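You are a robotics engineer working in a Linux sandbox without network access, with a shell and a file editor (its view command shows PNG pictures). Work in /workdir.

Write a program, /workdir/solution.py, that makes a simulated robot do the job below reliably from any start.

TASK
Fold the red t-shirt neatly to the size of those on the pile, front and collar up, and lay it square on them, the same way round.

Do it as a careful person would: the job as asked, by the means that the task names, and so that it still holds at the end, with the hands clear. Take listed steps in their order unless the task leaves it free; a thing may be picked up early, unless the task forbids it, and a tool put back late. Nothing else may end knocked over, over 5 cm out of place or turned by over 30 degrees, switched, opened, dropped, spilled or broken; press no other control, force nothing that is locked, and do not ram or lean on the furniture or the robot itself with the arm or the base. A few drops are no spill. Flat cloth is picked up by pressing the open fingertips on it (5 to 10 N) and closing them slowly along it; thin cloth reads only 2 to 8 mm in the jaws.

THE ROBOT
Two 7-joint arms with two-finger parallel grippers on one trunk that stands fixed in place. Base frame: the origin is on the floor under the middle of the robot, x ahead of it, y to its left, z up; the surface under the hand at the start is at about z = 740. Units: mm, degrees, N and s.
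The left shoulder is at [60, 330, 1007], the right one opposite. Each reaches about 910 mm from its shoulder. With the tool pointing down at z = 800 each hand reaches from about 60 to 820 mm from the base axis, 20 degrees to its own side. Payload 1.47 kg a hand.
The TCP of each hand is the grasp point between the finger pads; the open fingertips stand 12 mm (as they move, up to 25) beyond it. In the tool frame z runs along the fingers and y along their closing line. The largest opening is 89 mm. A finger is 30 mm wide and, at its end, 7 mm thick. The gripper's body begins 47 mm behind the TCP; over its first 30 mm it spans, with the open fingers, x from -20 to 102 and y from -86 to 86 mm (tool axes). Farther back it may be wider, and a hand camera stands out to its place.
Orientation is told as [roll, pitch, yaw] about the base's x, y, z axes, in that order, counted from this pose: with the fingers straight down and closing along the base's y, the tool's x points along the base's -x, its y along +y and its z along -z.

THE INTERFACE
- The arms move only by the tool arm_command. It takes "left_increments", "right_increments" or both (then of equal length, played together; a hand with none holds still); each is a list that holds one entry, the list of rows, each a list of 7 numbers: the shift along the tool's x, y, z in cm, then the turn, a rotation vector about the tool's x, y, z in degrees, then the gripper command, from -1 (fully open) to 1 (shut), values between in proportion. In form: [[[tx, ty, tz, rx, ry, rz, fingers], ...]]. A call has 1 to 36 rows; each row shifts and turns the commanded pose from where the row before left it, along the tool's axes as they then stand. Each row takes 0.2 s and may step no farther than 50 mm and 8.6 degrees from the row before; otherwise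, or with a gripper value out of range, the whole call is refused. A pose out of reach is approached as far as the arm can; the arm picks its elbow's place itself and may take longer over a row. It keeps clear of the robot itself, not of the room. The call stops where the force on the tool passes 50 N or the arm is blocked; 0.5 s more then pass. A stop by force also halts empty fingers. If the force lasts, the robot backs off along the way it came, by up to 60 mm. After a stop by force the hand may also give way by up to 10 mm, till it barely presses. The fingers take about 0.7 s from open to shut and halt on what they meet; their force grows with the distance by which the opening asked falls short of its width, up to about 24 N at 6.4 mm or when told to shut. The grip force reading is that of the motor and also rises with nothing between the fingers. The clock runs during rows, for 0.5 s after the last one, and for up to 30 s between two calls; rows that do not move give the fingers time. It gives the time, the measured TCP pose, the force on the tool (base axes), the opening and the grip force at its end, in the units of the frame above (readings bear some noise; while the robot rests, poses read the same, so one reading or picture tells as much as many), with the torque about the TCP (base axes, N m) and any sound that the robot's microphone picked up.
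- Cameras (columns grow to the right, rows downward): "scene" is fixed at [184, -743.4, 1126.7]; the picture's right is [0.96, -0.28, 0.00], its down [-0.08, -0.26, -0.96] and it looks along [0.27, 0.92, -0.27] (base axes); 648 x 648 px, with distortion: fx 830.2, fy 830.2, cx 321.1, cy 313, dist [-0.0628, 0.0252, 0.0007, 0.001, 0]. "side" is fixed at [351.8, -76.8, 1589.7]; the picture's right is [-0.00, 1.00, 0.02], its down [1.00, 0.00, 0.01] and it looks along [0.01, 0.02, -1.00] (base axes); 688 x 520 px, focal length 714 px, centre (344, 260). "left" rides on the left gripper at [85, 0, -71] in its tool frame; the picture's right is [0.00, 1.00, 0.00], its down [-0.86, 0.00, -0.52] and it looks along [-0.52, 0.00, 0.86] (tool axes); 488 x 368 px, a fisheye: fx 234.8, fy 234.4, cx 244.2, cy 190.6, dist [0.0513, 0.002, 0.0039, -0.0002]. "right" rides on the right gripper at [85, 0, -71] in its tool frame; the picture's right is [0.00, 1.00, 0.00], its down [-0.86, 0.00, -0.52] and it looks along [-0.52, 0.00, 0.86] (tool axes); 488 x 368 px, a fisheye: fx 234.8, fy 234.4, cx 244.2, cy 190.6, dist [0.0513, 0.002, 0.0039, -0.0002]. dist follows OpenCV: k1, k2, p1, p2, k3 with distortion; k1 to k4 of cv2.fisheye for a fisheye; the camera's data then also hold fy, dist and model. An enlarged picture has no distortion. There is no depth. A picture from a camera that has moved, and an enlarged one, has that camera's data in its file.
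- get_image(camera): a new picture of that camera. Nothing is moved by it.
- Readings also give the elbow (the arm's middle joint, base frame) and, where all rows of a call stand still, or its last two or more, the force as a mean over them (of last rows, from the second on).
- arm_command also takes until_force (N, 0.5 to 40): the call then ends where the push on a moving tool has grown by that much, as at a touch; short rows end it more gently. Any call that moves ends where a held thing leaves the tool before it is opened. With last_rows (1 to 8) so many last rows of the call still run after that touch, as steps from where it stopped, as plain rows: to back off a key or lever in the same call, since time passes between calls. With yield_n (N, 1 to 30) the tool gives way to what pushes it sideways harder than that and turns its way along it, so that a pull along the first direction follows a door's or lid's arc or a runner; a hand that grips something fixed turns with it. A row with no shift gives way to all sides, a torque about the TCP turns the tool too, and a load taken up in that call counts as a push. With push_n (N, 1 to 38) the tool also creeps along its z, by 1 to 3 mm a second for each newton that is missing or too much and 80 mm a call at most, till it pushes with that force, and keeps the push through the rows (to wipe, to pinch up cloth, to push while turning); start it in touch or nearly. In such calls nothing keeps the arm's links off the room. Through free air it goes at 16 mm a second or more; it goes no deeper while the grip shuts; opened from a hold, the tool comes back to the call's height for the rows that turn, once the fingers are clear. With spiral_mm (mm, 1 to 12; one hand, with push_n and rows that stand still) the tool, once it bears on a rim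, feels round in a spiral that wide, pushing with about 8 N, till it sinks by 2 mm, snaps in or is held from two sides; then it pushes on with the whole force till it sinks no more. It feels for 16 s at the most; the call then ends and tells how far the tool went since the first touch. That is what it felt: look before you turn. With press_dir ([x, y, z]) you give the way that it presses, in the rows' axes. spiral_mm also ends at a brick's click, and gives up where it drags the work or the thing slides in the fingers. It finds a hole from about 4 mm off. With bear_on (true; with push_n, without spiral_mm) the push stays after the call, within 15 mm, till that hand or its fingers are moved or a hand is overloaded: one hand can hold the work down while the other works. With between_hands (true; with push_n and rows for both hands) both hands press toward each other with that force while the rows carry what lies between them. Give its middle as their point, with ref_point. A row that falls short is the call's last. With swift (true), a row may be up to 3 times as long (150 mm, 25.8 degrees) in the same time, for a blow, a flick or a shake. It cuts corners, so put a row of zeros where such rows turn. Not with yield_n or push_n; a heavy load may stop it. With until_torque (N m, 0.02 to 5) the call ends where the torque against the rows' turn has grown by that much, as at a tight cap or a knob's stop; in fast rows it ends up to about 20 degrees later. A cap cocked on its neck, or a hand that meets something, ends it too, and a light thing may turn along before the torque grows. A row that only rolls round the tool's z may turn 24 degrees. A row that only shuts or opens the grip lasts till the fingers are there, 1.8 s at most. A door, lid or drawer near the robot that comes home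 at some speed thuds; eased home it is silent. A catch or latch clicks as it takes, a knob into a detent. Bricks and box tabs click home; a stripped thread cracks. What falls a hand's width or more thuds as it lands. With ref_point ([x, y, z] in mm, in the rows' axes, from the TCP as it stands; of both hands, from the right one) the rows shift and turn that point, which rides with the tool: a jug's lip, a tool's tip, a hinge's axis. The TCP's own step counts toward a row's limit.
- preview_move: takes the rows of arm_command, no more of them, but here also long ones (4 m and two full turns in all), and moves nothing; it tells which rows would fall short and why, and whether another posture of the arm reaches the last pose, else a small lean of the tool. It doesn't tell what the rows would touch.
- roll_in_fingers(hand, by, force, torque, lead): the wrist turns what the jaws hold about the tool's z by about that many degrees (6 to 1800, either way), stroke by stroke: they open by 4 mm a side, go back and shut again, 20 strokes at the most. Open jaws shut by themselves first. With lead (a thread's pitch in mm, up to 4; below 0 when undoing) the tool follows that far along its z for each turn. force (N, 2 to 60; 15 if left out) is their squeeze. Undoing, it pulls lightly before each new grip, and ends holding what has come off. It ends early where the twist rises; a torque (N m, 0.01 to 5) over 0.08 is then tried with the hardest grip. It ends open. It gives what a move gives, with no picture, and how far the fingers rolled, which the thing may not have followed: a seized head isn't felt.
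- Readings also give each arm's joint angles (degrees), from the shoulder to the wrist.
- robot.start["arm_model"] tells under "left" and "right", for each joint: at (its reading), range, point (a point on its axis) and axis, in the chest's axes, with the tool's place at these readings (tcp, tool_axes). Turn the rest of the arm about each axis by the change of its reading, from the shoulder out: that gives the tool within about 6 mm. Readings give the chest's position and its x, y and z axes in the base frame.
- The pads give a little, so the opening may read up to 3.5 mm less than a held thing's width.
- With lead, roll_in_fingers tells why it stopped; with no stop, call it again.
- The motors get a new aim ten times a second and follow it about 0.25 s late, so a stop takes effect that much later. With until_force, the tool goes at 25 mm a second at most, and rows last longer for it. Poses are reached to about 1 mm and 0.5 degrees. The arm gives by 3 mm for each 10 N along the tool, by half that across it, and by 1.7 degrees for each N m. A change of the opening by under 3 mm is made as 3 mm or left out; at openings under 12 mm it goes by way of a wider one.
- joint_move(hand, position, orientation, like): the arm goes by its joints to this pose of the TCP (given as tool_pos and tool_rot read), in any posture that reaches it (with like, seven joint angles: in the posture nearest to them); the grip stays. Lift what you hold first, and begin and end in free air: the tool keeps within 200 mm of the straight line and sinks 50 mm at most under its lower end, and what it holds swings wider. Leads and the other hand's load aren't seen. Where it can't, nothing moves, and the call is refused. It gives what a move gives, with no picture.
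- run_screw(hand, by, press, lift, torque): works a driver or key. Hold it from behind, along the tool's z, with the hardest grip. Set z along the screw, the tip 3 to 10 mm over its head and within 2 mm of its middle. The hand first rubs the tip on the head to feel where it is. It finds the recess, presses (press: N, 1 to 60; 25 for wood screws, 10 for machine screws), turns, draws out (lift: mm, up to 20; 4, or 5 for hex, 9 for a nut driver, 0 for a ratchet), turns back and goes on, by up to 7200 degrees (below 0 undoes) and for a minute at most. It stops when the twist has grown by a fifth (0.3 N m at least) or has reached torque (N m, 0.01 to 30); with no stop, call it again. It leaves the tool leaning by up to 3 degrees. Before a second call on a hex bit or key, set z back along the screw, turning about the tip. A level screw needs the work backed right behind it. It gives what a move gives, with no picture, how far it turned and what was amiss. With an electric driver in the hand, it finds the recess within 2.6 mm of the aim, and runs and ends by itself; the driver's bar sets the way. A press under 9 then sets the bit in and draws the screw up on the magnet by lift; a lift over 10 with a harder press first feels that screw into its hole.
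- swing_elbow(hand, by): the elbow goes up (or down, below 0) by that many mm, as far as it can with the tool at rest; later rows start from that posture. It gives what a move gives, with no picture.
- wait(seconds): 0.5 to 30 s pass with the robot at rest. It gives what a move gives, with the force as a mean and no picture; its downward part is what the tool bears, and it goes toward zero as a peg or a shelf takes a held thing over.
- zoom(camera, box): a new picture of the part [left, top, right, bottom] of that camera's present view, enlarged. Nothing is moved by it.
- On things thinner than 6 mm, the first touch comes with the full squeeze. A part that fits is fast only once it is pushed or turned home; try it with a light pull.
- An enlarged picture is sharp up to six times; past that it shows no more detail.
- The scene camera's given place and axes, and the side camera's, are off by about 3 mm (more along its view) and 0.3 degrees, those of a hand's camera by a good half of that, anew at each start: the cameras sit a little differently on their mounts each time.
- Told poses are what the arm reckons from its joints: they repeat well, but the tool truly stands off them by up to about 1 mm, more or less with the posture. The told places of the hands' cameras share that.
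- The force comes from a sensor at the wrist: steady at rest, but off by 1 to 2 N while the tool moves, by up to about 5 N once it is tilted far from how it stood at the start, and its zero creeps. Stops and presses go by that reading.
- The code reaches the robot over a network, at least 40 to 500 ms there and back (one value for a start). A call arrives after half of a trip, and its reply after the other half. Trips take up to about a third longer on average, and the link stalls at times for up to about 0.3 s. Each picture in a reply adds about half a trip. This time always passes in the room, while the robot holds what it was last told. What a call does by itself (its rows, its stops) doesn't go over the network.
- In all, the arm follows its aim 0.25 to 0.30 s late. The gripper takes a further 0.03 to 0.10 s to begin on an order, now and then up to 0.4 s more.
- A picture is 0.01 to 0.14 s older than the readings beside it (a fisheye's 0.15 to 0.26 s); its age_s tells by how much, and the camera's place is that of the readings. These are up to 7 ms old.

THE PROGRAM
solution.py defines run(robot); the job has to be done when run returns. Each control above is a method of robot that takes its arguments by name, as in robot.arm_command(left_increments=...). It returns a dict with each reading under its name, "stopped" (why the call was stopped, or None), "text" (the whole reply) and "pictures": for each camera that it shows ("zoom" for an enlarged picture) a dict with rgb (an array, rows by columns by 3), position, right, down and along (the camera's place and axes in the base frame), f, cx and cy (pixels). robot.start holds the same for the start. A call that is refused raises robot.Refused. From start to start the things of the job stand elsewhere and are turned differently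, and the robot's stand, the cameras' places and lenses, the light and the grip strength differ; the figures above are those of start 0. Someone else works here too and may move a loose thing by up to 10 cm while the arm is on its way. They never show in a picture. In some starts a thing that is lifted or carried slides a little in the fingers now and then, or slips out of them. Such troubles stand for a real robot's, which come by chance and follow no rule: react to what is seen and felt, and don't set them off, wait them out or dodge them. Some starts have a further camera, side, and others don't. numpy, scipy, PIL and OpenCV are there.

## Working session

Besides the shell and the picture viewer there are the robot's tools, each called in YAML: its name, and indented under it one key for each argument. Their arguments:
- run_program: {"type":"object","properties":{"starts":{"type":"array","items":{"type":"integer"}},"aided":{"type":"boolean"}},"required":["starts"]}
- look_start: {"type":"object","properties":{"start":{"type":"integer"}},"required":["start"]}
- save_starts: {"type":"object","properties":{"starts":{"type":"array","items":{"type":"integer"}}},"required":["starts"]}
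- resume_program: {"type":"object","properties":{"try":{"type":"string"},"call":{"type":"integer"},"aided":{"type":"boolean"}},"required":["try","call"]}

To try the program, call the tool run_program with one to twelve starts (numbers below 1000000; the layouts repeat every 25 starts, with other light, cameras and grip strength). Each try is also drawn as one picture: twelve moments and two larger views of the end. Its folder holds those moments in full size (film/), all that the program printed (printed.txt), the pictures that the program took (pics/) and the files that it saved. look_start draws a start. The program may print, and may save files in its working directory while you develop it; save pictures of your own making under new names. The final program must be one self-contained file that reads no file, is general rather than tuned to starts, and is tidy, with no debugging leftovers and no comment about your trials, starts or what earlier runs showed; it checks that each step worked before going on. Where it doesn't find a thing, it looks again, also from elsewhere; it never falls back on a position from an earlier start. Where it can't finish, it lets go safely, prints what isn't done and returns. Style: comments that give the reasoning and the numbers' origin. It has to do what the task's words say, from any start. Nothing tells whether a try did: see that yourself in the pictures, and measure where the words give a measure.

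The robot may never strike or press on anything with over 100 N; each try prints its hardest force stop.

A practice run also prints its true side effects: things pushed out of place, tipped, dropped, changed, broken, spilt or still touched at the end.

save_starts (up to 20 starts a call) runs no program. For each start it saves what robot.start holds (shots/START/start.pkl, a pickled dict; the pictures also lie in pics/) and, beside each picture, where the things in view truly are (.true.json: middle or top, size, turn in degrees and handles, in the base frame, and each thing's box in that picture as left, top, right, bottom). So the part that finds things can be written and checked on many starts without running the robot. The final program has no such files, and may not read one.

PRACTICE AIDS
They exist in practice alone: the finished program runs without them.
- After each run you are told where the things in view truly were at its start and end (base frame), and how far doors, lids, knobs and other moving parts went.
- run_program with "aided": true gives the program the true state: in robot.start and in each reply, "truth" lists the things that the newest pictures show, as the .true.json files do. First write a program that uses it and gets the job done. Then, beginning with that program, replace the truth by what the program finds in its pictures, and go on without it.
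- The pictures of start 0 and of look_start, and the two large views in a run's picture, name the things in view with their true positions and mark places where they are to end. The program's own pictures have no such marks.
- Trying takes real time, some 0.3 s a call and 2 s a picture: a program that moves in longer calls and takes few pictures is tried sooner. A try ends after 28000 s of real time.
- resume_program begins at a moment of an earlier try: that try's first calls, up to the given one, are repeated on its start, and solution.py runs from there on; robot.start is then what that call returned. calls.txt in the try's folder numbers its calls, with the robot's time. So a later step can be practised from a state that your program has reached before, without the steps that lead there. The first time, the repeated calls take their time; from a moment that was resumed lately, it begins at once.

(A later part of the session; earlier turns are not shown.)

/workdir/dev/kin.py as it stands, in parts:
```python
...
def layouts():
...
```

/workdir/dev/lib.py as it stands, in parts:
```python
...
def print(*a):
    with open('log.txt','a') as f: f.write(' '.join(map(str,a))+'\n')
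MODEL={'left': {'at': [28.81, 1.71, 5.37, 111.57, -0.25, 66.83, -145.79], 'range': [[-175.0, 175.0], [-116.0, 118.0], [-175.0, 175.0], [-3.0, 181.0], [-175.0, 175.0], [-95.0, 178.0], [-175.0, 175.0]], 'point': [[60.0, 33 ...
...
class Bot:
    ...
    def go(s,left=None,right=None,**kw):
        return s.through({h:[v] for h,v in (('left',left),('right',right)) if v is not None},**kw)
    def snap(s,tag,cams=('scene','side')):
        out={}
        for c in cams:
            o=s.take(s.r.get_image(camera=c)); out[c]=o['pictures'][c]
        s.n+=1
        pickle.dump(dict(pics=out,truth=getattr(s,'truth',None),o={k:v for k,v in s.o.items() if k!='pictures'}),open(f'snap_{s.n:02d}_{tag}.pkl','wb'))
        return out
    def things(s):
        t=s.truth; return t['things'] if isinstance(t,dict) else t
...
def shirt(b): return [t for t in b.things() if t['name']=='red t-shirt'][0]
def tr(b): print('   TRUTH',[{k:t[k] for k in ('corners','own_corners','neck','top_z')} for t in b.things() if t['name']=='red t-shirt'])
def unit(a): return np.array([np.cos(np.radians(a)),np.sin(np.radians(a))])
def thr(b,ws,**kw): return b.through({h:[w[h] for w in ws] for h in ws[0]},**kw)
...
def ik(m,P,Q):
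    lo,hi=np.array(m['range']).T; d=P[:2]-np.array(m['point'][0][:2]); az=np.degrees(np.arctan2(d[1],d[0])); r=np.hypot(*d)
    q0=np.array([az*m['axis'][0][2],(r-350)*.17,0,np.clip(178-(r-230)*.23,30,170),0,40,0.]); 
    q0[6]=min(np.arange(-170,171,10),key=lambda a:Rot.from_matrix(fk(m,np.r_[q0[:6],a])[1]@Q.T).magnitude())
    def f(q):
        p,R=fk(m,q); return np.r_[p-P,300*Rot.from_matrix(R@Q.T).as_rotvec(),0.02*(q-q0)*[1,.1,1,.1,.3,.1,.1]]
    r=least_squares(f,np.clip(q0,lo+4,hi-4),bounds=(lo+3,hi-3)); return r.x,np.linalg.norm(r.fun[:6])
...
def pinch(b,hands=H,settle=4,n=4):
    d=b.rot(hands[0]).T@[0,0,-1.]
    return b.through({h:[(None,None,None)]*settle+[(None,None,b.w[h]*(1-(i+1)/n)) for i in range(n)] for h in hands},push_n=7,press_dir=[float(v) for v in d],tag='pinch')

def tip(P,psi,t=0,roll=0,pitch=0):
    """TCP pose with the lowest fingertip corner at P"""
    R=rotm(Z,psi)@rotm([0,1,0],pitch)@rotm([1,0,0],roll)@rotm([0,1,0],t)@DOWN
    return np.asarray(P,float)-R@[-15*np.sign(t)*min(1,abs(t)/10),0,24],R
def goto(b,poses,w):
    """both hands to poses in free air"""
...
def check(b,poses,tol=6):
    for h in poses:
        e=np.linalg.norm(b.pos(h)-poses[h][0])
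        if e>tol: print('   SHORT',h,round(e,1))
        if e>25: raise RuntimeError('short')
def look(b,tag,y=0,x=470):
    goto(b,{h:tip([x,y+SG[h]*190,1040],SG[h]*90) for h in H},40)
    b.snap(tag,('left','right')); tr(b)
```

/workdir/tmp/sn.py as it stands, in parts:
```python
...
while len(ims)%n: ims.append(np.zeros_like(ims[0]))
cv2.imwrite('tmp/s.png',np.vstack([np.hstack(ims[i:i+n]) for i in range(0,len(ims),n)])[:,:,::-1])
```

```bash
cd /workdir; for d in runs/012_*; do echo $d $(grep VARIANT $d/log.txt); grep -A2 '^\[lift\]' $d/log.txt | tail -2 | sed 's/q \[.*//' ; done; cat tmp/k2.py; python - <<'E'
import pickle,cv2,glob,numpy as np
ims=[]
for f in sorted(glob.glob('runs/012_*/snap_05_lift.pkl')):
    s=pickle.load(open(f,'rb')); im=s['pics']['scene']['rgb']; k=min(640/im.shape[1],520/im.shape[0]); im=cv2.resize(im,None,fx=k,fy=k); t=np.zeros((520,640,3),np.uint8); t[:im.shape[0],:im.shape[1]]=im; cv2.putText(t,f[5:16],(3,14),0,.5,(0,255,255),1); ims.append(t)
while len(ims)%3: ims.append(ims[0]*0)
cv2.imwrite('tmp/s.png',np.vstack([np.hstack(ims[i:i+3]) for i in range(0,len(ims),3)])[:,:,::-1])
E
```

```text
runs/012_start0 VARIANT (230, 1, 12)
     left [433.7, 115.0, 1018.3] [22.7, 33.1, -169.4] F [-0.8, 0.2, -1.3] w 4.8 23.5 
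     right [444.5, -115.2, 1014.8] [-19.9, -0.3, -177.3] F [-0.3, 1.9, -0.3] w 3.2 23.8 
runs/012_start14 VARIANT (200, 1, 0)
     left [436.8, 121.1, 1018.8] [23.3, 33.2, 178.7] F [-1.6, -2.2, 0.1] w 3.1 10.4 
     right [401.4, -93.8, 1013.7] [-19.6, -0.1, 170.3] F [0.6, 2.2, -1.1] w 4.7 28.1 
runs/012_start16 VARIANT (230, 0, 0)
     left [419.9, 116.8, 1018.2] [23.3, 33.3, -173.9] F [-0.7, -1.1, 0.0] w 6.3 15.1 
     right [414.6, -97.4, 1014.8] [-19.5, -0.1, 177.9] F [0.2, 0.6, -0.5] w 3.6 4.1 
runs/012_start2 VARIANT (215, 0, 0)
     left [420.1, 114.8, 1018.4] [23.0, 33.2, -174.0] F [0.3, -2.0, -0.2] w 3.6 27.5 
     right [414.1, -91.0, 1014.0] [-19.3, -0.3, 177.8] F [0.5, 1.8, -0.6] w 6.3 15.0 
runs/012_start21 VARIANT (245, 1, 0)
     left [441.5, 112.2, 1018.5] [22.8, 33.0, -172.0] F [0.9, -1.2, -0.6] w 4.0 28.2 
     right [441.5, -136.0, 1013.7] [-19.5, -0.4, 179.5] F [0.0, 1.1, -0.4] w 4.0 27.9 
runs/012_start22 VARIANT (215, 0, 12)
     left [440.9, 123.8, 1018.5] [23.0, 32.9, -179.5] F [-1.0, -1.1, 0.2] w 3.6 6.0 
     right [413.8, -97.3, 1014.1] [-19.6, -0.1, 172.4] F [0.2, 1.0, -0.6] w 3.6 20.1 
runs/012_start6 VARIANT (245, 0, 12)
     left [412.4, 131.2, 1019.1] [23.7, 33.3, -169.8] F [0.1, -0.9, 0.1] w 4.4 27.7 
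     right [421.3, -109.9, 1014.7] [-19.5, -0.2, -178.3] F [0.5, 0.7, -0.2] w 3.6 28.0 
runs/012_start7 VARIANT (230, 1, 12)
     left [417.2, 117.1, 1019.1] [23.0, 33.3, -158.3] F [0.6, -0.4, -0.7] w 3.8 5.5 
     right [476.4, -120.2, 1015.4] [-19.4, -0.5, -166.6] F [0.4, 1.8, 0.5] w 4.9 23.2 
runs/012_start8 VARIANT (200, 0, 12)
     left [482.9, 102.4, 1021.6] [23.4, 33.7, -169.1] F [2.4, 1.4, 1.8] w 0.0 20.7 
     right [494.5, -101.5, 1013.9] [-19.6, -0.3, -177.1] F [0.5, 0.1, -0.1] w 4.9 28.2 
runs/012_start9 VARIANT (222, 1, 12)
     left [432.5, 126.7, 1017.9] [22.9, 33.3, -165.4] F [-1.4, -0.3, -2.3] w 3.6 21.2 
     right [464.7, -125.4, 1014.3] [-19.9, -0.3, -173.2] F [0.4, -0.3, -0.5] w 3.6 21.5 
import sys; sys.path.insert(0,'.'); sys.path.insert(0,'dev')
import builtins, solution as S, numpy as np, kin
P=builtins.print
def chk(name,pl):
    out=[]
    for k in ('pre','over','lift','lay','up'):
        ws=[pl[k]] if k=='pre' else pl[k]
        for i,w in enumerate(ws):
            for h in w:
                q,e=S.ik(S.MODEL[h],w[h][0],w[h][1])
                if e>1 or q[3]<45 or q[3]>176 or abs(q[6])>168: out.append(f'{name}.{k}{i}{h[0]} e{e:.0f} q4={q[3]:.0f} q7={q[6]:.0f}')
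    return out
for i,(s,p) in enumerate(kin.layouts()):
    if len(sys.argv)>1 and str(i) not in sys.argv[1:]: continue
    oc=np.array(s['own_corners'])[:,:2]; hem=(oc[0]+oc[1])/2; yaw=S.ang(oc[0]-oc[1])-90
    y=(hem+240*S.unit(yaw))[1]; sd=-1 if y>0 else 1; d=max(abs(y),25)
    o=chk('A',S.under_plan(hem,yaw,sd,d)); hem=hem+sd*d*S.unit(yaw+90)
    o+=chk('B',S.under_plan(hem,yaw,-sd,8))
    o+=chk('S',S.stroke_plan(hem,yaw,242,245,80))
    o+=chk('C',S.carry_plan(hem+470*S.unit(yaw),yaw,90,np.array(p[0]['centre'][:2]),p[0]['yaw']+90,40,12))
    P(i,o,flush=True)
```

View /workdir/tmp/s.png

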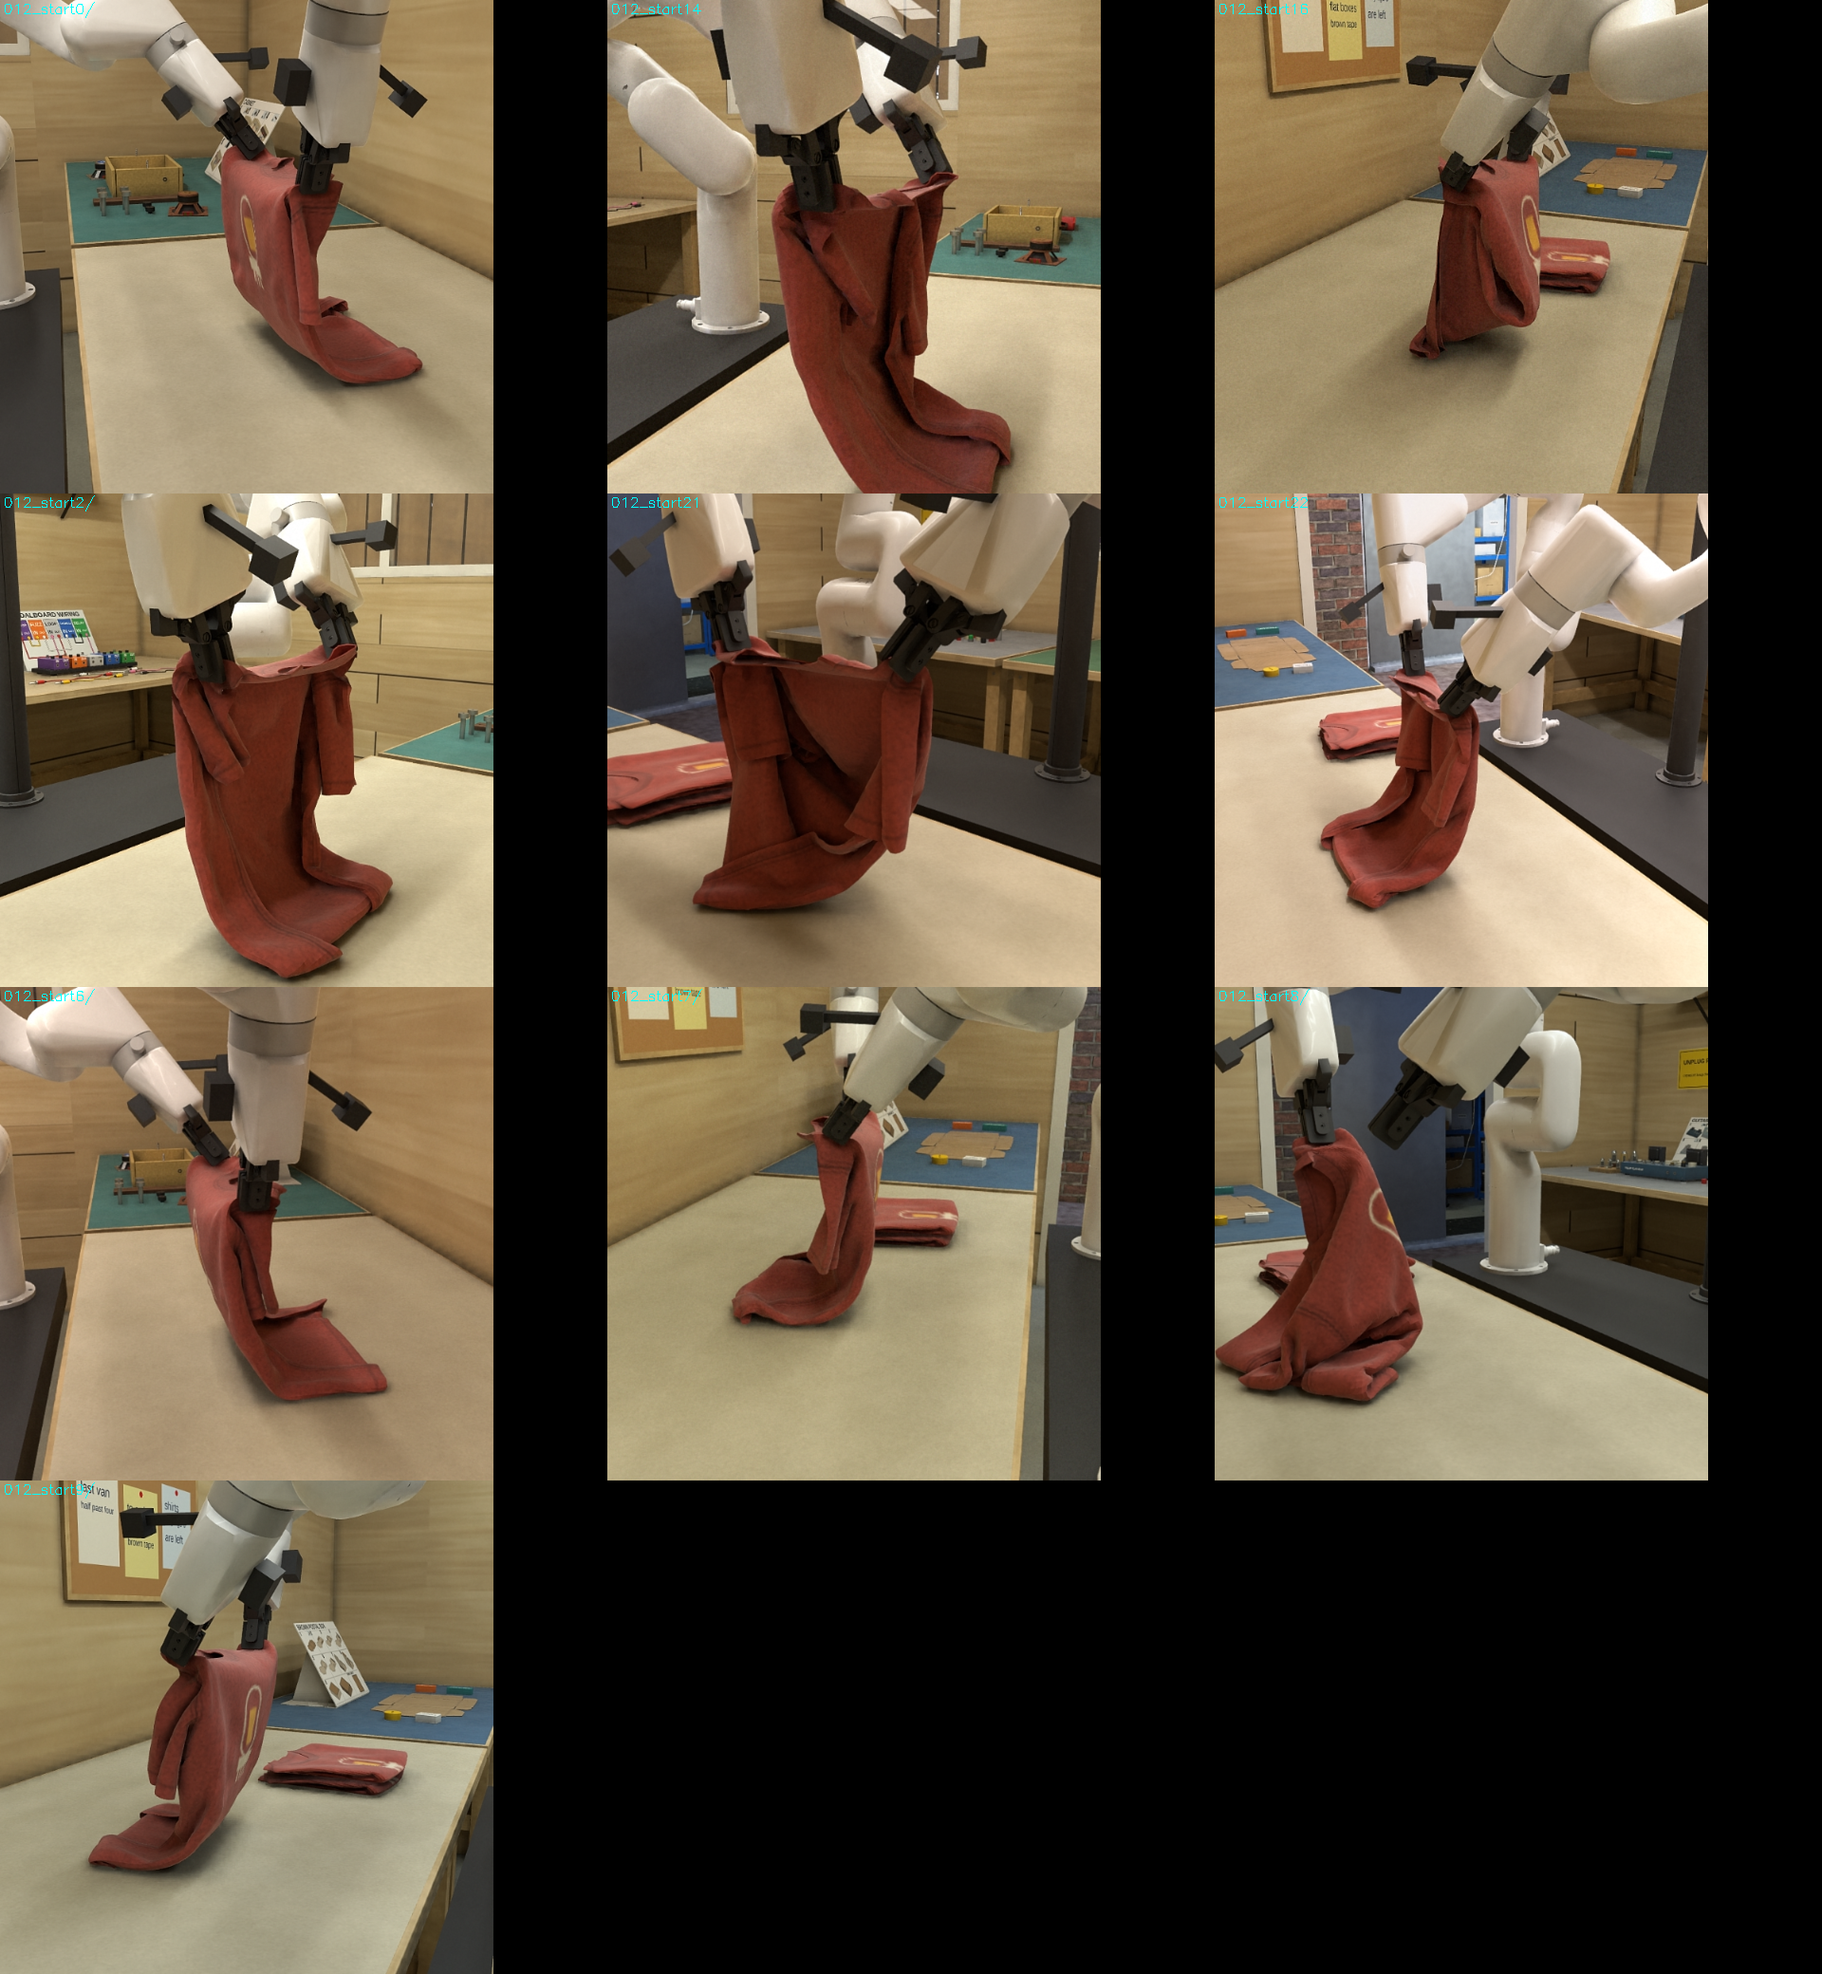

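```bash
cd /workdir; cat > dev/e11.py <<'E'
def under_plan(hem,yaw,s,drag,c0=102):
    u=np.r_[unit(yaw),0]; v=s*np.r_[unit(yaw+90),0]; o=np.r_[hem,740]
    far,near=('left','right') if s>0 else ('right','left')
    def W(c,z,w,st=0): return {far:(*tip(o+(455+st)*u+c*v+z*Z,yaw+180,22,roll=s*30*np.clip((z-20)/150,0,1)),w),near:(*tip(o+(22-st)*u+c*v+z*Z,yaw+180,0),w)}
    c1=c0-18+drag; top=min(c1-185,60)
    return dict(pre=W(c0,110,40),over=[W(c0,14,40)],
      lift=[W(c0+(top-c0)*f,z,0,1) for f,z in ((.08,30),(.45,100),(1,175))],
      lay=[W(top+d,z,0,1) for d,z in ((25,143),(150,28),(175,9))]+[W(c1,6,0,1)],
      up=[W(c1+4,50,25),W(c1+4,110,25)])
def c_plan(neck,yaw,half,pile,pyaw,back,roll,pitch,t=15,ztop=781):
    def W(c,yaw,z,w,st=0,rl=0,rr=None,p=0,pr=None):
        v=np.r_[unit(yaw+90),0]; o=np.r_[c,z]
        return {'left':(*tip(o+(half+st)*v,yaw+180,t,roll=rl,pitch=p),w),'right':(*tip(o-(half+st)*v,yaw+180,t,roll=-(rl if rr is None else rr),pitch=p if pr is None else pr),w)}
    g=neck-back*unit(yaw); L=484-back; e=108-back
    Q=lambda a:pile+a*unit(pyaw)
    off=20*np.cos(np.radians(pitch))
    d=np.linalg.norm(Q(105)+half*unit(pyaw+90)-[60,330]); rl=max(roll,float(np.clip((d-600)*.3,20,60)))
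    k=dict(rl=rl,rr=roll)
    mid=np.array([480,g[1]])
    return dict(pre=W(g,yaw,860,44,25),over=[W(g,yaw,772,44)],
      lift=[W(g-5*unit(yaw),yaw,785,0,0,15),W(g-70*unit(yaw),yaw,900,0,0,roll,p=pitch/2),W(mid,yaw,ztop+L+15,0,0,p=pitch,**k)],
      carry=[W(Q(105+off),pyaw,ztop+L+15,0,0,p=pitch,**k)],
      hem=[W(Q(105+off),pyaw,ztop+L-8,0,0,p=pitch,**k),W(Q(60+off),pyaw,ztop+L-35,0,0,p=pitch,**k),W(Q(-135+off),pyaw,ztop+L-215,0,0,rl=rl,rr=max(roll,45),p=min(pitch,20))],
      lay=[W(Q(-125+off),pyaw,ztop+L-245,0,0,rl=rl,rr=max(roll,45),p=min(pitch,20)),W(Q(e-35),pyaw,ztop+70,0,0,p=12,**k),W(Q(e),pyaw,ztop+24,0,0,p=0,**k)],
      up=[W(Q(e),pyaw,ztop+65,30,30,p=0,**k),W(Q(e-30),pyaw,ztop+140,30,60,p=0,**k)])
def do(b,pl,wo=25):
    goto(b,{h:pl['pre'][h][:2] for h in pl['pre']},40)
    thr(b,pl['over'],hold=2,tag='over'); check(b,pl['over'][-1])
    pinch(b,H,settle=pl.get('settle',4))
    if pl.get('snap'): b.snap('pinched',('scene','left','right'))
    for k in ('lift','carry','hem','lay'):
        if k not in pl: continue
        thr(b,pl[k],step=25,hold=3 if k=='carry' else 1,tag=k); check(b,pl[k][-1],10)
        if pl.get('snap'): b.snap(k,('scene','left','right')); tr(b)
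    b.go(left=(None,None,wo),right=(None,None,wo),nmin=2,hold=1,tag='open')
    thr(b,pl['up'],tag='up')
def ang(v): return np.degrees(np.arctan2(v[1],v[0]))
# back, inset, roll, pitch, c0
VAR={(204,36):(40,22,30,20,102),(271,32):(40,22,55,20,102),(210,149):(40,22,30,55,102),(206,44):(40,22,55,55,102),(240,32):(65,22,55,30,102),(238,206):(65,22,30,30,102),
     (226,136):(40,12,55,30,102),(262,88):(55,12,40,30,108),(230,80):(55,32,40,30,108),(274,84):(90,22,45,40,100)}
def run(robot):
    b=Bot(robot)
    oc=np.array(shirt(b)['own_corners'])[:,:2]; hem=(oc[0]+oc[1])/2; v=oc[0]-oc[1]; yaw=ang(v)-90
    pl=max([t for t in b.things() if t['name']!='red t-shirt'],key=lambda t:t['centre'][2]); pile=np.array(pl['centre'][:2]); pyaw=pl['yaw']+90
    var=VAR[min(VAR,key=lambda k:np.linalg.norm(hem-k))]; print('VARIANT',var)
    y=(hem+240*unit(yaw))[1]; s=-1 if y>0 else 1
    do(b,under_plan(hem,yaw,s,max(abs(y),25),var[4]))
    look(b,'a')
    oc=np.array(shirt(b)['own_corners'])[:,:2]; corner=oc[1 if s>0 else 0]; neck=np.array(shirt(b)['neck'][:2])
    yaw=ang(neck-corner)-s*ang([484,182.5]); hem=corner+s*182.5*unit(yaw+90)
    do(b,under_plan(hem,yaw,-s,8,var[4]))
    look(b,'b')
    cs=np.array(shirt(b)['corners'])[:,:2]; cs=cs[np.argsort(cs[:,0])]; neck=np.array(shirt(b)['neck'][:2]); hem=cs[:2].mean(0); yaw=ang(neck-hem); w=np.linalg.norm(cs[2]-cs[3])
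    pl=c_plan(neck,yaw,w/2-var[1],pile,pyaw,var[0],var[2],var[3]); pl['snap']=1; pl['settle']=5
    do(b,pl,30)
    goto(b,{'left':tip([450,150,1040],90),'right':tip([pile[0],pile[1]-130,1080],-90)},40)
    b.snap('d',('right','scene')); tr(b)
E
cat dev/lib.py dev/e11.py > solution.py
cat > tmp/k3.py <<'E'
import sys; sys.path.insert(0,'.'); sys.path.insert(0,'dev')
import builtins, solution as S, numpy as np, kin
P=builtins.print
def chk(name,pl):
    out=[]
    for k in pl:
        ws=[pl[k]] if k=='pre' else pl[k]
        for i,w in enumerate(ws):
            for h in w:
                q,e=S.ik(S.MODEL[h],w[h][0],w[h][1])
                if e>1 or q[3]<40 or q[3]>174 or abs(q[6])>168: out.append(f'{k}{i}{h[0]} e{e:.0f} q4={q[3]:.0f} q7={q[6]:.0f}')
    return out
for i,(s,p) in enumerate(kin.layouts()):
    if len(sys.argv)>1 and str(i) not in sys.argv[1:]: continue
    oc=np.array(s['own_corners'])[:,:2]; hem=(oc[0]+oc[1])/2; yaw=S.ang(oc[0]-oc[1])-90
    var=S.VAR[min(S.VAR,key=lambda k:np.linalg.norm(hem-k))]
    neck=np.array([hem[0]+484,0])
    P(i,var,chk('C',S.c_plan(neck,yaw,98-var[1],np.array(p[0]['centre'][:2]),p[0]['yaw']+90,var[0],var[2],var[3])),flush=True)
E
python tmp/k3.py 2 8 16 6 9 14 7 3 4 5
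```

```text
2 (40, 22, 30, 20, 102) []
3 (55, 12, 40, 30, 108) []
4 (55, 32, 40, 30, 108) ['hem2l e0 q4=104 q7=168', 'lay0l e0 q4=105 q7=172']
5 (90, 22, 45, 40, 100) []
6 (40, 22, 55, 55, 102) []
7 (40, 12, 55, 30, 102) ['hem2l e0 q4=117 q7=172', 'lay0l e0 q4=118 q7=172']
8 (40, 22, 55, 20, 102) ['hem2l e0 q4=103 q7=169', 'lay0l e0 q4=104 q7=172']
9 (65, 22, 55, 30, 102) []
14 (65, 22, 30, 30, 102) ['lay0l e0 q4=107 q7=172']
16 (40, 22, 30, 55, 102) []
```

run_program:
  starts: [2,3,4,5,6,7,8,9,14,16]
  aided: true

```text
start 2: the program crashed; ended at 115 s after 40 calls; force stops 0; side effects: shop tee is still touched; picture: runs/013_start2/film.png
truly, at the start (base frame, mm): red t-shirt middle [464.0, 27.0, 742.0], its own corners (two of the hem, then the upper outer ends) [[210.0, 218.0, 742.0], [199.0, -147.0, 743.0], [582.0, -252.0, 743.0], [600.0, 297.0, 743.0]], the middle of its top edge [688.0, 20.0, 742.0], 100% lying open; folded red t-shirt middle [404.0, -424.0, 771.0], turned -88.0 degrees; folded red t-shirt middle [413.0, -420.0, 750.0], turned -91.0 degrees
truly, at the end (base frame, mm): red t-shirt middle [377.0, -490.0, 844.0], its own corners (two of the hem, then the upper outer ends) [[447.0, -366.0, 791.0], [522.0, -514.0, 761.0], [354.0, -523.0, 855.0], [466.0, -464.0, 801.0]], the middle of its top edge [349.0, -453.0, 968.0], 20% lying open; folded red t-shirt middle [404.0, -424.0, 771.0], turned -88.0 degrees; folded red t-shirt middle [413.0, -420.0, 750.0], turned -91.0 degrees
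Traceback (most recent call last):
  File "solution.py", line 184, in run
    do(b,pl,30)
    ~~^^^^^^^^^
  File "solution.py", line 162, in do
    thr(b,pl[k],step=25,hold=3 if k=='carry' else 1,tag=k); check(b,pl[k][-1],10)
                                                            ~~~~~^^^^^^^^^^^^^^^^
  File "solution.py", line 126, in check
    if e>25: raise RuntimeError('short')
             ^^^^^^^^^^^^^^^^^^^^^^^^^^^
RuntimeError: short

start 3: the program ran to its end; ended at 104 s after 53 calls; force stops 0; side effects: none; picture: runs/013_start3/film.png
truly, at the start (base frame, mm): red t-shirt middle [522.0, 91.0, 742.0], its own corners (two of the hem, then the upper outer ends) [[260.0, 271.0, 742.0], [264.0, -94.0, 743.0], [652.0, -182.0, 743.0], [646.0, 367.0, 743.0]], the middle of its top edge [746.0, 93.0, 742.0], 100% lying open; folded red t-shirt middle [432.0, -365.0, 771.0], turned -101.0 degrees; folded red t-shirt middle [441.0, -368.0, 750.0], turned -104.0 degrees
truly, at the end (base frame, mm): red t-shirt middle [416.0, -349.0, 793.0], its own corners (two of the hem, then the upper outer ends) [[537.0, -219.0, 742.0], [511.0, -485.0, 764.0], [318.0, -473.0, 785.0], [385.0, -225.0, 741.0]], the middle of its top edge [495.0, -377.0, 807.0], 35% lying open; folded red t-shirt middle [432.0, -365.0, 771.0], turned -101.0 degrees; folded red t-shirt middle [441.0, -368.0, 750.0], turned -104.0 degrees

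start 4: the program ran to its end; ended at 112 s after 53 calls; force stops 0; side effects: none; picture: runs/013_start4/film.png
truly, at the start (base frame, mm): red t-shirt middle [490.0, 82.0, 742.0], its own corners (two of the hem, then the upper outer ends) [[229.0, 263.0, 742.0], [232.0, -102.0, 743.0], [619.0, -191.0, 743.0], [615.0, 358.0, 743.0]], the middle of its top edge [714.0, 84.0, 742.0], 100% lying open; folded red t-shirt middle [440.0, -375.0, 771.0], turned -78.0 degrees; folded red t-shirt middle [451.0, -362.0, 750.0], turned -80.0 degrees
truly, at the end (base frame, mm): red t-shirt middle [436.0, -291.0, 796.0], its own corners (two of the hem, then the upper outer ends) [[502.0, -201.0, 752.0], [473.0, -236.0, 742.0], [553.0, -282.0, 810.0], [330.0, -267.0, 774.0]], the middle of its top edge [429.0, -268.0, 806.0], 23% lying open; folded red t-shirt middle [440.0, -375.0, 771.0], turned -78.0 degrees; folded red t-shirt middle [451.0, -362.0, 750.0], turned -80.0 degrees

start 5: the program ran to its end; ended at 122 s after 53 calls; force stops 0; side effects: none; picture: runs/013_start5/film.png
truly, at the start (base frame, mm): red t-shirt middle [532.0, 107.0, 742.0], its own corners (two of the hem, then the upper outer ends) [[257.0, 265.0, 742.0], [290.0, -98.0, 743.0], [683.0, -155.0, 743.0], [633.0, 392.0, 743.0]], the middle of its top edge [755.0, 127.0, 742.0], 100% lying open; folded red t-shirt middle [415.0, -363.0, 771.0], turned -94.0 degrees; folded red t-shirt middle [424.0, -364.0, 750.0], turned -97.0 degrees
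truly, at the end (base frame, mm): red t-shirt middle [384.0, -355.0, 798.0], its own corners (two of the hem, then the upper outer ends) [[509.0, -295.0, 790.0], [502.0, -422.0, 788.0], [328.0, -388.0, 804.0], [349.0, -336.0, 787.0]], the middle of its top edge [477.0, -366.0, 799.0], 27% lying open; folded red t-shirt middle [415.0, -363.0, 771.0], turned -94.0 degrees; folded red t-shirt middle [424.0, -364.0, 750.0], turned -97.0 degrees

start 6: the program ran to its end; ended at 131 s after 53 calls; force stops 0; side effects: none; picture: runs/013_start6/film.png
truly, at the start (base frame, mm): red t-shirt middle [465.0, 47.0, 742.0], its own corners (two of the hem, then the upper outer ends) [[203.0, 226.0, 742.0], [208.0, -139.0, 743.0], [596.0, -225.0, 743.0], [588.0, 324.0, 742.0]], the middle of its top edge [689.0, 51.0, 742.0], 100% lying open; folded red t-shirt middle [455.0, -434.0, 771.0], turned -90.0 degrees; folded red t-shirt middle [464.0, -430.0, 750.0], turned -92.0 degrees
truly, at the end (base frame, mm): red t-shirt middle [446.0, -429.0, 796.0], its own corners (two of the hem, then the upper outer ends) [[535.0, -324.0, 742.0], [539.0, -538.0, 763.0], [369.0, -566.0, 793.0], [376.0, -307.0, 757.0]], the middle of its top edge [507.0, -449.0, 804.0], 35% lying open; folded red t-shirt middle [455.0, -434.0, 771.0], turned -90.0 degrees; folded red t-shirt middle [464.0, -430.0, 750.0], turned -92.0 degrees

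start 7: the program ran to its end; ended at 105 s after 53 calls; force stops 0; side effects: none; picture: runs/013_start7/film.png
truly, at the start (base frame, mm): red t-shirt middle [484.0, 166.0, 742.0], its own corners (two of the hem, then the upper outer ends) [[205.0, 317.0, 742.0], [247.0, -45.0, 743.0], [642.0, -92.0, 742.0], [578.0, 453.0, 743.0]], the middle of its top edge [706.0, 192.0, 742.0], 100% lying open; folded red t-shirt middle [450.0, -340.0, 771.0], turned -81.0 degrees; folded red t-shirt middle [462.0, -328.0, 750.0], turned -84.0 degrees
truly, at the end (base frame, mm): red t-shirt middle [433.0, -328.0, 789.0], its own corners (two of the hem, then the upper outer ends) [[537.0, -184.0, 744.0], [566.0, -426.0, 774.0], [405.0, -475.0, 744.0], [367.0, -236.0, 773.0]], the middle of its top edge [539.0, -326.0, 799.0], 35% lying open; folded red t-shirt middle [450.0, -340.0, 771.0], turned -81.0 degrees; folded red t-shirt middle [462.0, -328.0, 750.0], turned -84.0 degrees

start 8: the program crashed; ended at 82 s after 32 calls; force stops 0; side effects: none; picture: runs/013_start8/film.png
truly, at the start (base frame, mm): red t-shirt middle [529.0, 61.0, 742.0], its own corners (two of the hem, then the upper outer ends) [[251.0, 214.0, 742.0], [291.0, -149.0, 743.0], [685.0, -198.0, 743.0], [625.0, 348.0, 742.0]], the middle of its top edge [752.0, 86.0, 742.0], 100% lying open; folded red t-shirt middle [372.0, -420.0, 771.0], turned -81.0 degrees; folded red t-shirt middle [384.0, -409.0, 750.0], turned -84.0 degrees
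truly, at the end (base frame, mm): red t-shirt middle [531.0, 12.0, 748.0], its own corners (two of the hem, then the upper outer ends) [[273.0, 3.0, 742.0], [281.0, -46.0, 742.0], [640.0, 90.0, 741.0], [663.0, -21.0, 745.0]], the middle of its top edge [746.0, 42.0, 742.0], 49% lying open
Traceback (most recent call last):
  File "solution.py", line 184, in run
    do(b,pl,30)
    ~~^^^^^^^^^
  File "solution.py", line 162, in do
    thr(b,pl[k],step=25,hold=3 if k=='carry' else 1,tag=k); check(b,pl[k][-1],10)
                                                            ~~~~~^^^^^^^^^^^^^^^^
  File "solution.py", line 126, in check
    if e>25: raise RuntimeError('short')
             ^^^^^^^^^^^^^^^^^^^^^^^^^^^
RuntimeError: short

start 9: the program ran to its end; ended at 118 s after 53 calls; force stops 0; side effects: none; picture: runs/013_start9/film.png
truly, at the start (base frame, mm): red t-shirt middle [498.0, 52.0, 742.0], its own corners (two of the hem, then the upper outer ends) [[225.0, 213.0, 742.0], [254.0, -150.0, 743.0], [646.0, -212.0, 743.0], [603.0, 335.0, 743.0]], the middle of its top edge [721.0, 70.0, 742.0], 100% lying open; folded red t-shirt middle [423.0, -411.0, 771.0], turned -89.0 degrees; folded red t-shirt middle [432.0, -407.0, 750.0], turned -92.0 degrees
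truly, at the end (base frame, mm): red t-shirt middle [425.0, -412.0, 795.0], its own corners (two of the hem, then the upper outer ends) [[505.0, -300.0, 742.0], [476.0, -486.0, 783.0], [359.0, -499.0, 787.0], [355.0, -343.0, 789.0]], the middle of its top edge [446.0, -432.0, 821.0], 35% lying open; folded red t-shirt middle [423.0, -411.0, 771.0], turned -89.0 degrees; folded red t-shirt middle [432.0, -407.0, 750.0], turned -92.0 degrees

start 14: the program ran to its end; ended at 113 s after 53 calls; force stops 0; side effects: none; picture: runs/013_start14/film.png
truly, at the start (base frame, mm): red t-shirt middle [496.0, 172.0, 742.0], its own corners (two of the hem, then the upper outer ends) [[263.0, 387.0, 742.0], [214.0, 26.0, 743.0], [585.0, -117.0, 743.0], [658.0, 427.0, 743.0]], the middle of its top edge [718.0, 142.0, 742.0], 100% lying open; folded red t-shirt middle [544.0, -336.0, 771.0], turned -71.0 degrees; folded red t-shirt middle [553.0, -323.0, 750.0], turned -74.0 degrees
truly, at the end (base frame, mm): red t-shirt middle [530.0, -329.0, 799.0], its own corners (two of the hem, then the upper outer ends) [[580.0, -195.0, 742.0], [679.0, -374.0, 780.0], [482.0, -422.0, 796.0], [440.0, -272.0, 788.0]], the middle of its top edge [563.0, -341.0, 809.0], 33% lying open; folded red t-shirt middle [544.0, -336.0, 771.0], turned -71.0 degrees; folded red t-shirt middle [553.0, -323.0, 750.0], turned -74.0 degrees

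start 16: the program ran to its end; ended at 117 s after 53 calls; force stops 0; side effects: none; picture: runs/013_start16/film.png
truly, at the start (base frame, mm): red t-shirt middle [470.0, 139.0, 742.0], its own corners (two of the hem, then the upper outer ends) [[217.0, 331.0, 742.0], [204.0, -33.0, 743.0], [586.0, -140.0, 743.0], [607.0, 408.0, 743.0]], the middle of its top edge [694.0, 130.0, 742.0], 100% lying open; folded red t-shirt middle [423.0, -307.0, 771.0], turned -81.0 degrees; folded red t-shirt middle [435.0, -295.0, 750.0], turned -84.0 degrees
truly, at the end (base frame, mm): red t-shirt middle [411.0, -304.0, 794.0], its own corners (two of the hem, then the upper outer ends) [[502.0, -184.0, 763.0], [554.0, -381.0, 765.0], [369.0, -433.0, 778.0], [325.0, -214.0, 758.0]], the middle of its top edge [525.0, -291.0, 801.0], 32% lying open; folded red t-shirt middle [423.0, -307.0, 771.0], turned -81.0 degrees; folded red t-shirt middle [435.0, -295.0, 750.0], turned -84.0 degrees
```

```bash
cd /workdir; for d in runs/013_*; do echo $d $(grep VARIANT $d/log.txt); grep -A2 -E '^\[(lift|carry|hem|lay)\]' $d/log.txt | tail -12 | grep -v '^--' | sed 's/ F \[[^]]*\]//' | cut -c1-150; grep SHORT $d/log.txt; done | head -150; python tmp/mo.py 'runs/013_*/snap_*_d.pkl' 800 200 720 -650 -130 1.1 4
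```

```text
runs/013_start14 VARIANT (65, 22, 30, 30, 102)
[carry] t=94.4 real=817 stop=None
     left [626.8, -200.7, 1231.5] [65.2, 37.0, -145.4] w 2.5 4.2 q [-96.2, -36.4, 124.3, 74.5, 62.7, 16.2, 15.1]
     right [686.2, -384.3, 1239.1] [-36.3, 42.8, -171.4] w 0.3 26.1 q [-67.8, 50.1, 94.2, 67.2, -13.2, 71.0, -17.0]
[hem] t=98.4 real=853 stop=None
     left [403.3, -277.1, 1001.2] [62.2, 27.8, -146.7] w 2.5 4.7 q [-84.1, -31.9, 153.4, 107.2, 57.6, -24.1, 30.3]
     right [465.8, -467.5, 1005.4] [-50.2, 30.1, -173.1] w 0.3 26.3 q [-115.9, 68.1, 98.1, 117.7, -11.2, 72.9, -29.4]
[lay] t=101.9 real=882 stop=None
     left [560.5, -223.3, 820.5] [57.6, 8.5, -148.6] w 2.5 4.1 q [-127.1, -53.4, 164.9, 96.0, -28.5, -31.3, 110.3]
     right [622.7, -405.4, 829.3] [-30.6, 12.9, -168.5] w 0.3 26.6 q [-71.5, 61.1, 68.9, 99.7, -26.9, 56.6, -15.4]
runs/013_start16 VARIANT (40, 22, 30, 55, 102)
[carry] t=92.6 real=738 stop=None
     left [511.7, -203.2, 1258.8] [52.2, 66.1, -149.8] w 2.7 8.2 q [-107.2, -9.9, 158.8, 89.9, -72.5, 26.8, 101.0]
     right [537.0, -377.4, 1258.9] [-46.6, 66.9, 170.1] w 2.4 7.1 q [-109.6, 73.7, 125.0, 125.8, -33.2, 34.4, -4.6]
[hem] t=97.6 real=790 stop=None
     left [287.0, -238.7, 1034.5] [37.6, 32.4, -161.1] w 2.7 8.2 q [-78.8, -5.2, 151.2, 115.8, -54.7, 30.1, 122.5]
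     right [316.3, -417.1, 1030.5] [-50.5, 30.3, 176.6] w 2.4 7.7 q [-147.0, 95.6, 115.6, 146.9, -22.1, 78.8, -6.0]
[lay] t=104.0 real=854 stop=None
     left [484.1, -207.7, 827.5] [34.6, 12.7, -162.6] w 2.7 7.7 q [-119.4, -36.7, 174.7, 105.0, 43.6, 2.5, 27.7]
     right [512.2, -381.4, 828.3] [-30.7, 12.9, -178.4] w 2.4 7.3 q [-98.7, 69.9, 83.3, 130.1, -49.7, 50.4, 9.1]
runs/013_start2 VARIANT (40, 22, 30, 20, 102)
[lift] t=103.7 real=872 stop=None
     left [484.0, 99.3, 1252.1] [65.9, 26.8, -165.3] w 0.0 20.6 q [-32.2, -33.4, 28.5, 122.7, 83.6, 72.7, -24.8]
     right [478.9, -71.2, 1259.4] [-33.5, 32.9, 171.3] w 3.6 8.2 q [-28.5, -34.4, 36.9, 110.3, 48.5, 61.5, -0.8]
[carry] t=109.8 real=910 stop=None
     left [529.1, -328.6, 1254.4] [65.7, 26.6, -163.5] w 0.0 20.5 q [-94.1, -50.0, 108.5, 54.6, 88.2, 41.9, 17.5]
     right [530.6, -501.3, 1262.7] [-34.3, 32.3, 173.1] w 3.6 7.8 q [-35.3, -0.1, -5.6, 81.8, 45.6, 92.9, -39.5]
[hem] t=114.5 real=944 stop=None
     left [315.5, -336.1, 1049.9] [65.8, 27.1, -163.4] w 0.0 20.8 q [-51.5, -44.7, 112.2, 96.7, 125.9, 11.2, -25.5]
     right [311.1, -513.8, 1046.2] [-48.4, 30.7, 169.9] w 3.6 7.4 q [-47.3, -17.3, -20.4, 131.6, 39.5, 97.1, -76.0]
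   SHORT left 36.9
runs/013_start3 VARIANT (55, 12, 40, 30, 108)
[carry] t=85.9 real=653 stop=None
     left [574.3, -275.2, 1240.6] [67.5, 36.5, -174.9] w 2.8 4.3 q [20.6, 35.3, 41.8, 67.5, 19.1, 17.7, 6.9]
     right [528.2, -495.9, 1246.2] [-47.8, 40.9, 156.1] w 1.6 8.0 q [-129.8, 45.3, 120.4, 108.5, 5.9, 53.9, -12.7]
[hem] t=89.9 real=700 stop=None
     left [341.4, -228.1, 1011.0] [64.1, 27.4, -176.8] w 2.8 4.2 q [-6.1, 41.6, 83.9, 131.1, 29.9, -33.5, -4.3]
     right [296.0, -453.2, 1015.5] [-49.9, 30.4, 156.9] w 1.6 7.6 q [-175.5, 81.5, 118.7, 157.1, -9.2, 66.7, -16.8]
[lay] t=93.3 real=746 stop=None
     left [514.9, -263.4, 819.4] [59.6, 7.9, -178.1] w 2.8 4.4 q [6.7, 69.3, 59.0, 93.9, 19.5, -4.5, -4.1]
     right [471.3, -484.8, 825.4] [-41.0, 11.3, 159.4] w 1.6 8.1 q [-114.6, 53.8, 76.8, 135.9, -17.1, 36.7, -11.2]
runs/013_start4 VARIANT (55, 32, 40, 30, 108)
[carry] t=92.3 real=670 stop=None
     left [538.5, -254.8, 1244.6] [58.6, 39.0, -153.1] w 2.8 4.5 q [-101.8, -22.9, 146.4, 80.6, 3.3, 14.3, 56.6]
     right [576.4, -442.0, 1246.3] [-47.6, 41.1, 179.0] w 0.8 0.0 q [-100.4, 45.8, 104.3, 88.1, 6.7, 71.0, -23.2]
[hem] t=96.7 real=721 stop=None
     left [305.2, -303.5, 1014.9] [55.5, 29.1, -155.1] w 2.8 4.3 q [-49.0, -36.3, 112.7, 116.6, -0.3, -6.3, 95.2]
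     right [345.8, -493.7, 1017.1] [-49.9, 30.1, -179.9] w 0.8 0.1 q [-146.6, 63.5, 106.5, 131.7, -3.0, 78.2, -36.6]
[lay] t=100.7 real=773 stop=None
     left [479.2, -267.3, 823.0] [51.1, 9.5, -156.3] w 2.8 4.5 q [-121.8, -47.7, 167.8, 99.6, -34.0, -22.8, 111.4]
     right [518.9, -453.6, 825.0] [-41.1, 11.7, -177.7] w 0.8 0.0 q [-92.9, 54.7, 69.7, 117.1, -12.1, 54.1, -26.1]
runs/013_start5 VARIANT (90, 22, 45, 40, 100)
[carry] t=103.5 real=871 stop=None
     left [538.0, -283.2, 1207.5] [68.8, 46.8, -165.3] w 4.7 27.9 q [30.4, 27.6, 30.0, 85.5, 14.8, -5.6, 13.0]
     right [524.1, -454.2, 1209.6] [-57.1, 49.6, 159.9] w 3.1 28.0 q [-127.8, 54.8, 118.8, 120.7, 12.0, 45.8, -28.9]
[hem] t=107.6 real=909 stop=None
     left [305.5, -265.5, 978.1] [61.7, 28.3, -169.9] w 4.7 28.1 q [32.3, 26.6, 47.1, 127.2, 28.2, -38.7, 22.3]
     right [291.1, -439.3, 981.3] [-50.2, 30.0, 163.2] w 3.1 27.9 q [-175.4, 77.1, 113.7, 158.4, -8.4, 67.9, -26.0]
[lay] t=110.8 real=943 stop=None
     left [445.3, -276.7, 821.1] [57.0, 8.3, -171.5] w 4.7 27.7 q [16.7, 59.5, 48.2, 105.7, 3.8, -21.3, 28.2]
     right [434.5, -450.8, 825.0] [-46.0, 10.7, 165.4] w 3.1 27.6 q [-119.5, 55.4, 78.5, 140.3, -13.6, 42.3, -18.9]
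   SHORT left 6.1
runs/013_start6 VARIANT (40, 22, 55, 55, 102)
[carry] t=104.4 real=741 stop=None
     left [564.0, -334.8, 1256.0] [82.8, 60.0, -153.1] w 2.4 4.1 q [46.8, 41.7, 17.0, 59.2, 26.9, -7.4, -7.9]
     right [565.7, -532.5, 1255.7] [-77.2, 61.0, 154.0] w 1.2 28.2 q [-102.2, 73.9, 112.2, 94.5, -1.6, 59.1, -34.0]
[hem] t=110.5 real=801 stop=None
     left [334.6, -331.9, 1025.3] [65.8, 26.9, -165.7] w 2.4 3.8 q [38.4, 34.8, 47.8, 106.1, 42.9, -35.1, 4.6]
     right [333.8, -534.2, 1026.9] [-61.0, 28.3, 166.1] w 1.2 27.7 q [-146.5, 76.0, 103.2, 127.7, -6.9, 80.2, -25.1]
[lay] t=116.1 real=858 stop=None
     left [531.3, -334.1, 818.8] [61.0, 7.5, -167.0] w 2.4 4.2 q [25.5, 72.7, 48.7, 75.8, 15.2, -11.3, 14.3]
     right [531.2, -533.8, 819.7] [-55.7, 8.5, 167.6] w 1.2 27.7 q [-97.6, 74.4, 71.8, 101.8, -16.3, 64.5, -18.7]
runs/013_start7 VARIANT (40, 12, 55, 30, 102)
[carry] t=84.2 real=617 stop=None
     left [551.6, -212.8, 1257.0] [63.5, 37.9, -155.8] w 2.8 4.8 q [-105.4, -16.6, 150.8, 87.5, 31.2, 9.5, 24.9]
     right [586.5, -429.5, 1258.8] [-63.7, 37.6, 173.5] w 2.1 22.7 q [-92.9, 45.8, 95.9, 82.2, 19.5, 76.1, -24.5]
[hem] t=88.8 real=667 stop=None
     left [319.9, -249.7, 1027.5] [60.6, 28.2, -157.3] w 2.8 5.1 q [-63.6, -17.9, 137.6, 126.1, 39.6, -23.6, 42.7]
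     right [354.2, -466.4, 1026.2] [-60.6, 28.3, 175.2] w 2.1 22.5 q [-146.1, 57.3, 104.1, 132.8, 9.3, 78.5, -40.3]
[lay] t=93.1 real=720 stop=None
     left [508.6, -219.0, 820.3] [56.4, 8.3, -158.4] w 2.8 4.8 q [-122.9, -51.3, 157.9, 100.6, -43.7, -39.1, 120.7]
     right [543.2, -437.5, 820.8] [-55.9, 8.6, 176.5] w 2.1 22.9 q [-85.5, 59.8, 63.2, 108.7, 1.6, 59.2, -30.6]
runs/013_start8 VARIANT (40, 22, 55, 20, 102)
     right [745.5, -58.8, 774.1] [0.2, 22.1, -173.4] w 3.5 8.3 q [31.5, 54.2, -12.0, 77.0, 4.8, 28.6, 15.8]
[lift] t=55.3 real=440 stop=None
     left [742.1, -49.5, 933.4] [31.6, 19.0, -161.4] w 3.2 27.9 q [26.4, 43.3, 2.1, 74.7, 17.4, 28.0, 27.8]
     right [308.3, -119.2, 935.4] [0.1, -0.5, -172.8] w 3.5 27.9 q [45.7, -26.2, -5.2, 147.2, -2.4, 59.4, 35.1]
[lay] t=58.6 real=485 stop=None
     left [720.9, 118.6, 774.0] [0.1, 21.9, -172.6] w 3.2 28.0 q [32.1, 47.2, -15.4, 90.3, 0.7, 24.5, 30.2]
     right [285.5, 65.7, 771.0] [0.2, 0.1, -172.8] w 3.5 28.1 q [57.6, 17.2, 2.6, 131.7, -1.9, 31.2, 54.6]
[lift] t=82.0 real=608 stop=stopped in row 9 (left hand): the held thing left the tool; the commanded pose is now the measured one
     left [636.7, 114.6, 912.1] [56.2, 18.3, -160.5] w 0.0 22.8 q [-52.9, 49.5, 75.6, 125.0, 27.2, 0.6, -19.3]
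     right [659.8, -66.2, 913.1] [-56.7, 18.5, 174.4] w 0.0 21.0 q [-35.3, 43.7, 59.5, 107.7, 42.2, 23.3, -34.7]
   SHORT left 383.1
runs/013_start9 VARIANT (65, 22, 55, 30, 102)
[carry] t=98.0 real=780 stop=None
     left [543.0, -313.1, 1232.5] [69.2, 36.5, -162.6] w 2.5 4.7 q [40.2, 31.8, 18.8, 71.7, 6.7, 4.8, 34.5]
     right [545.9, -503.0, 1233.4] [-63.7, 37.7, 165.4] w 1.4 9.4 q [-107.1, 53.1, 103.2, 91.2, 12.4, 72.2, -22.7]
[hem] t=102.6 real=822 stop=None
     left [307.5, -316.3, 999.6] [65.9, 27.2, -164.6] w 2.5 4.0 q [64.7, 26.3, 13.2, 116.8, 26.3, -34.8, 37.9]
     right [310.6, -508.6, 1001.8] [-60.7, 28.6, 167.1] w 1.4 9.1 q [-155.7, 65.7, 101.7, 135.5, 0.9, 78.7, -37.1]
[lay] t=106.8 real=858 stop=None
     left [472.0, -313.7, 818.6] [60.8, 7.3, -165.7] w 2.2 4.1 q [29.1, 61.9, 32.7, 93.0, -14.6, -23.8, 57.9]
     right [475.9, -504.7, 819.8] [-55.9, 8.3, 168.7] w 1.4 9.6 q [-104.5, 62.3, 68.3, 116.3, -5.6, 59.8, -27.8]
```

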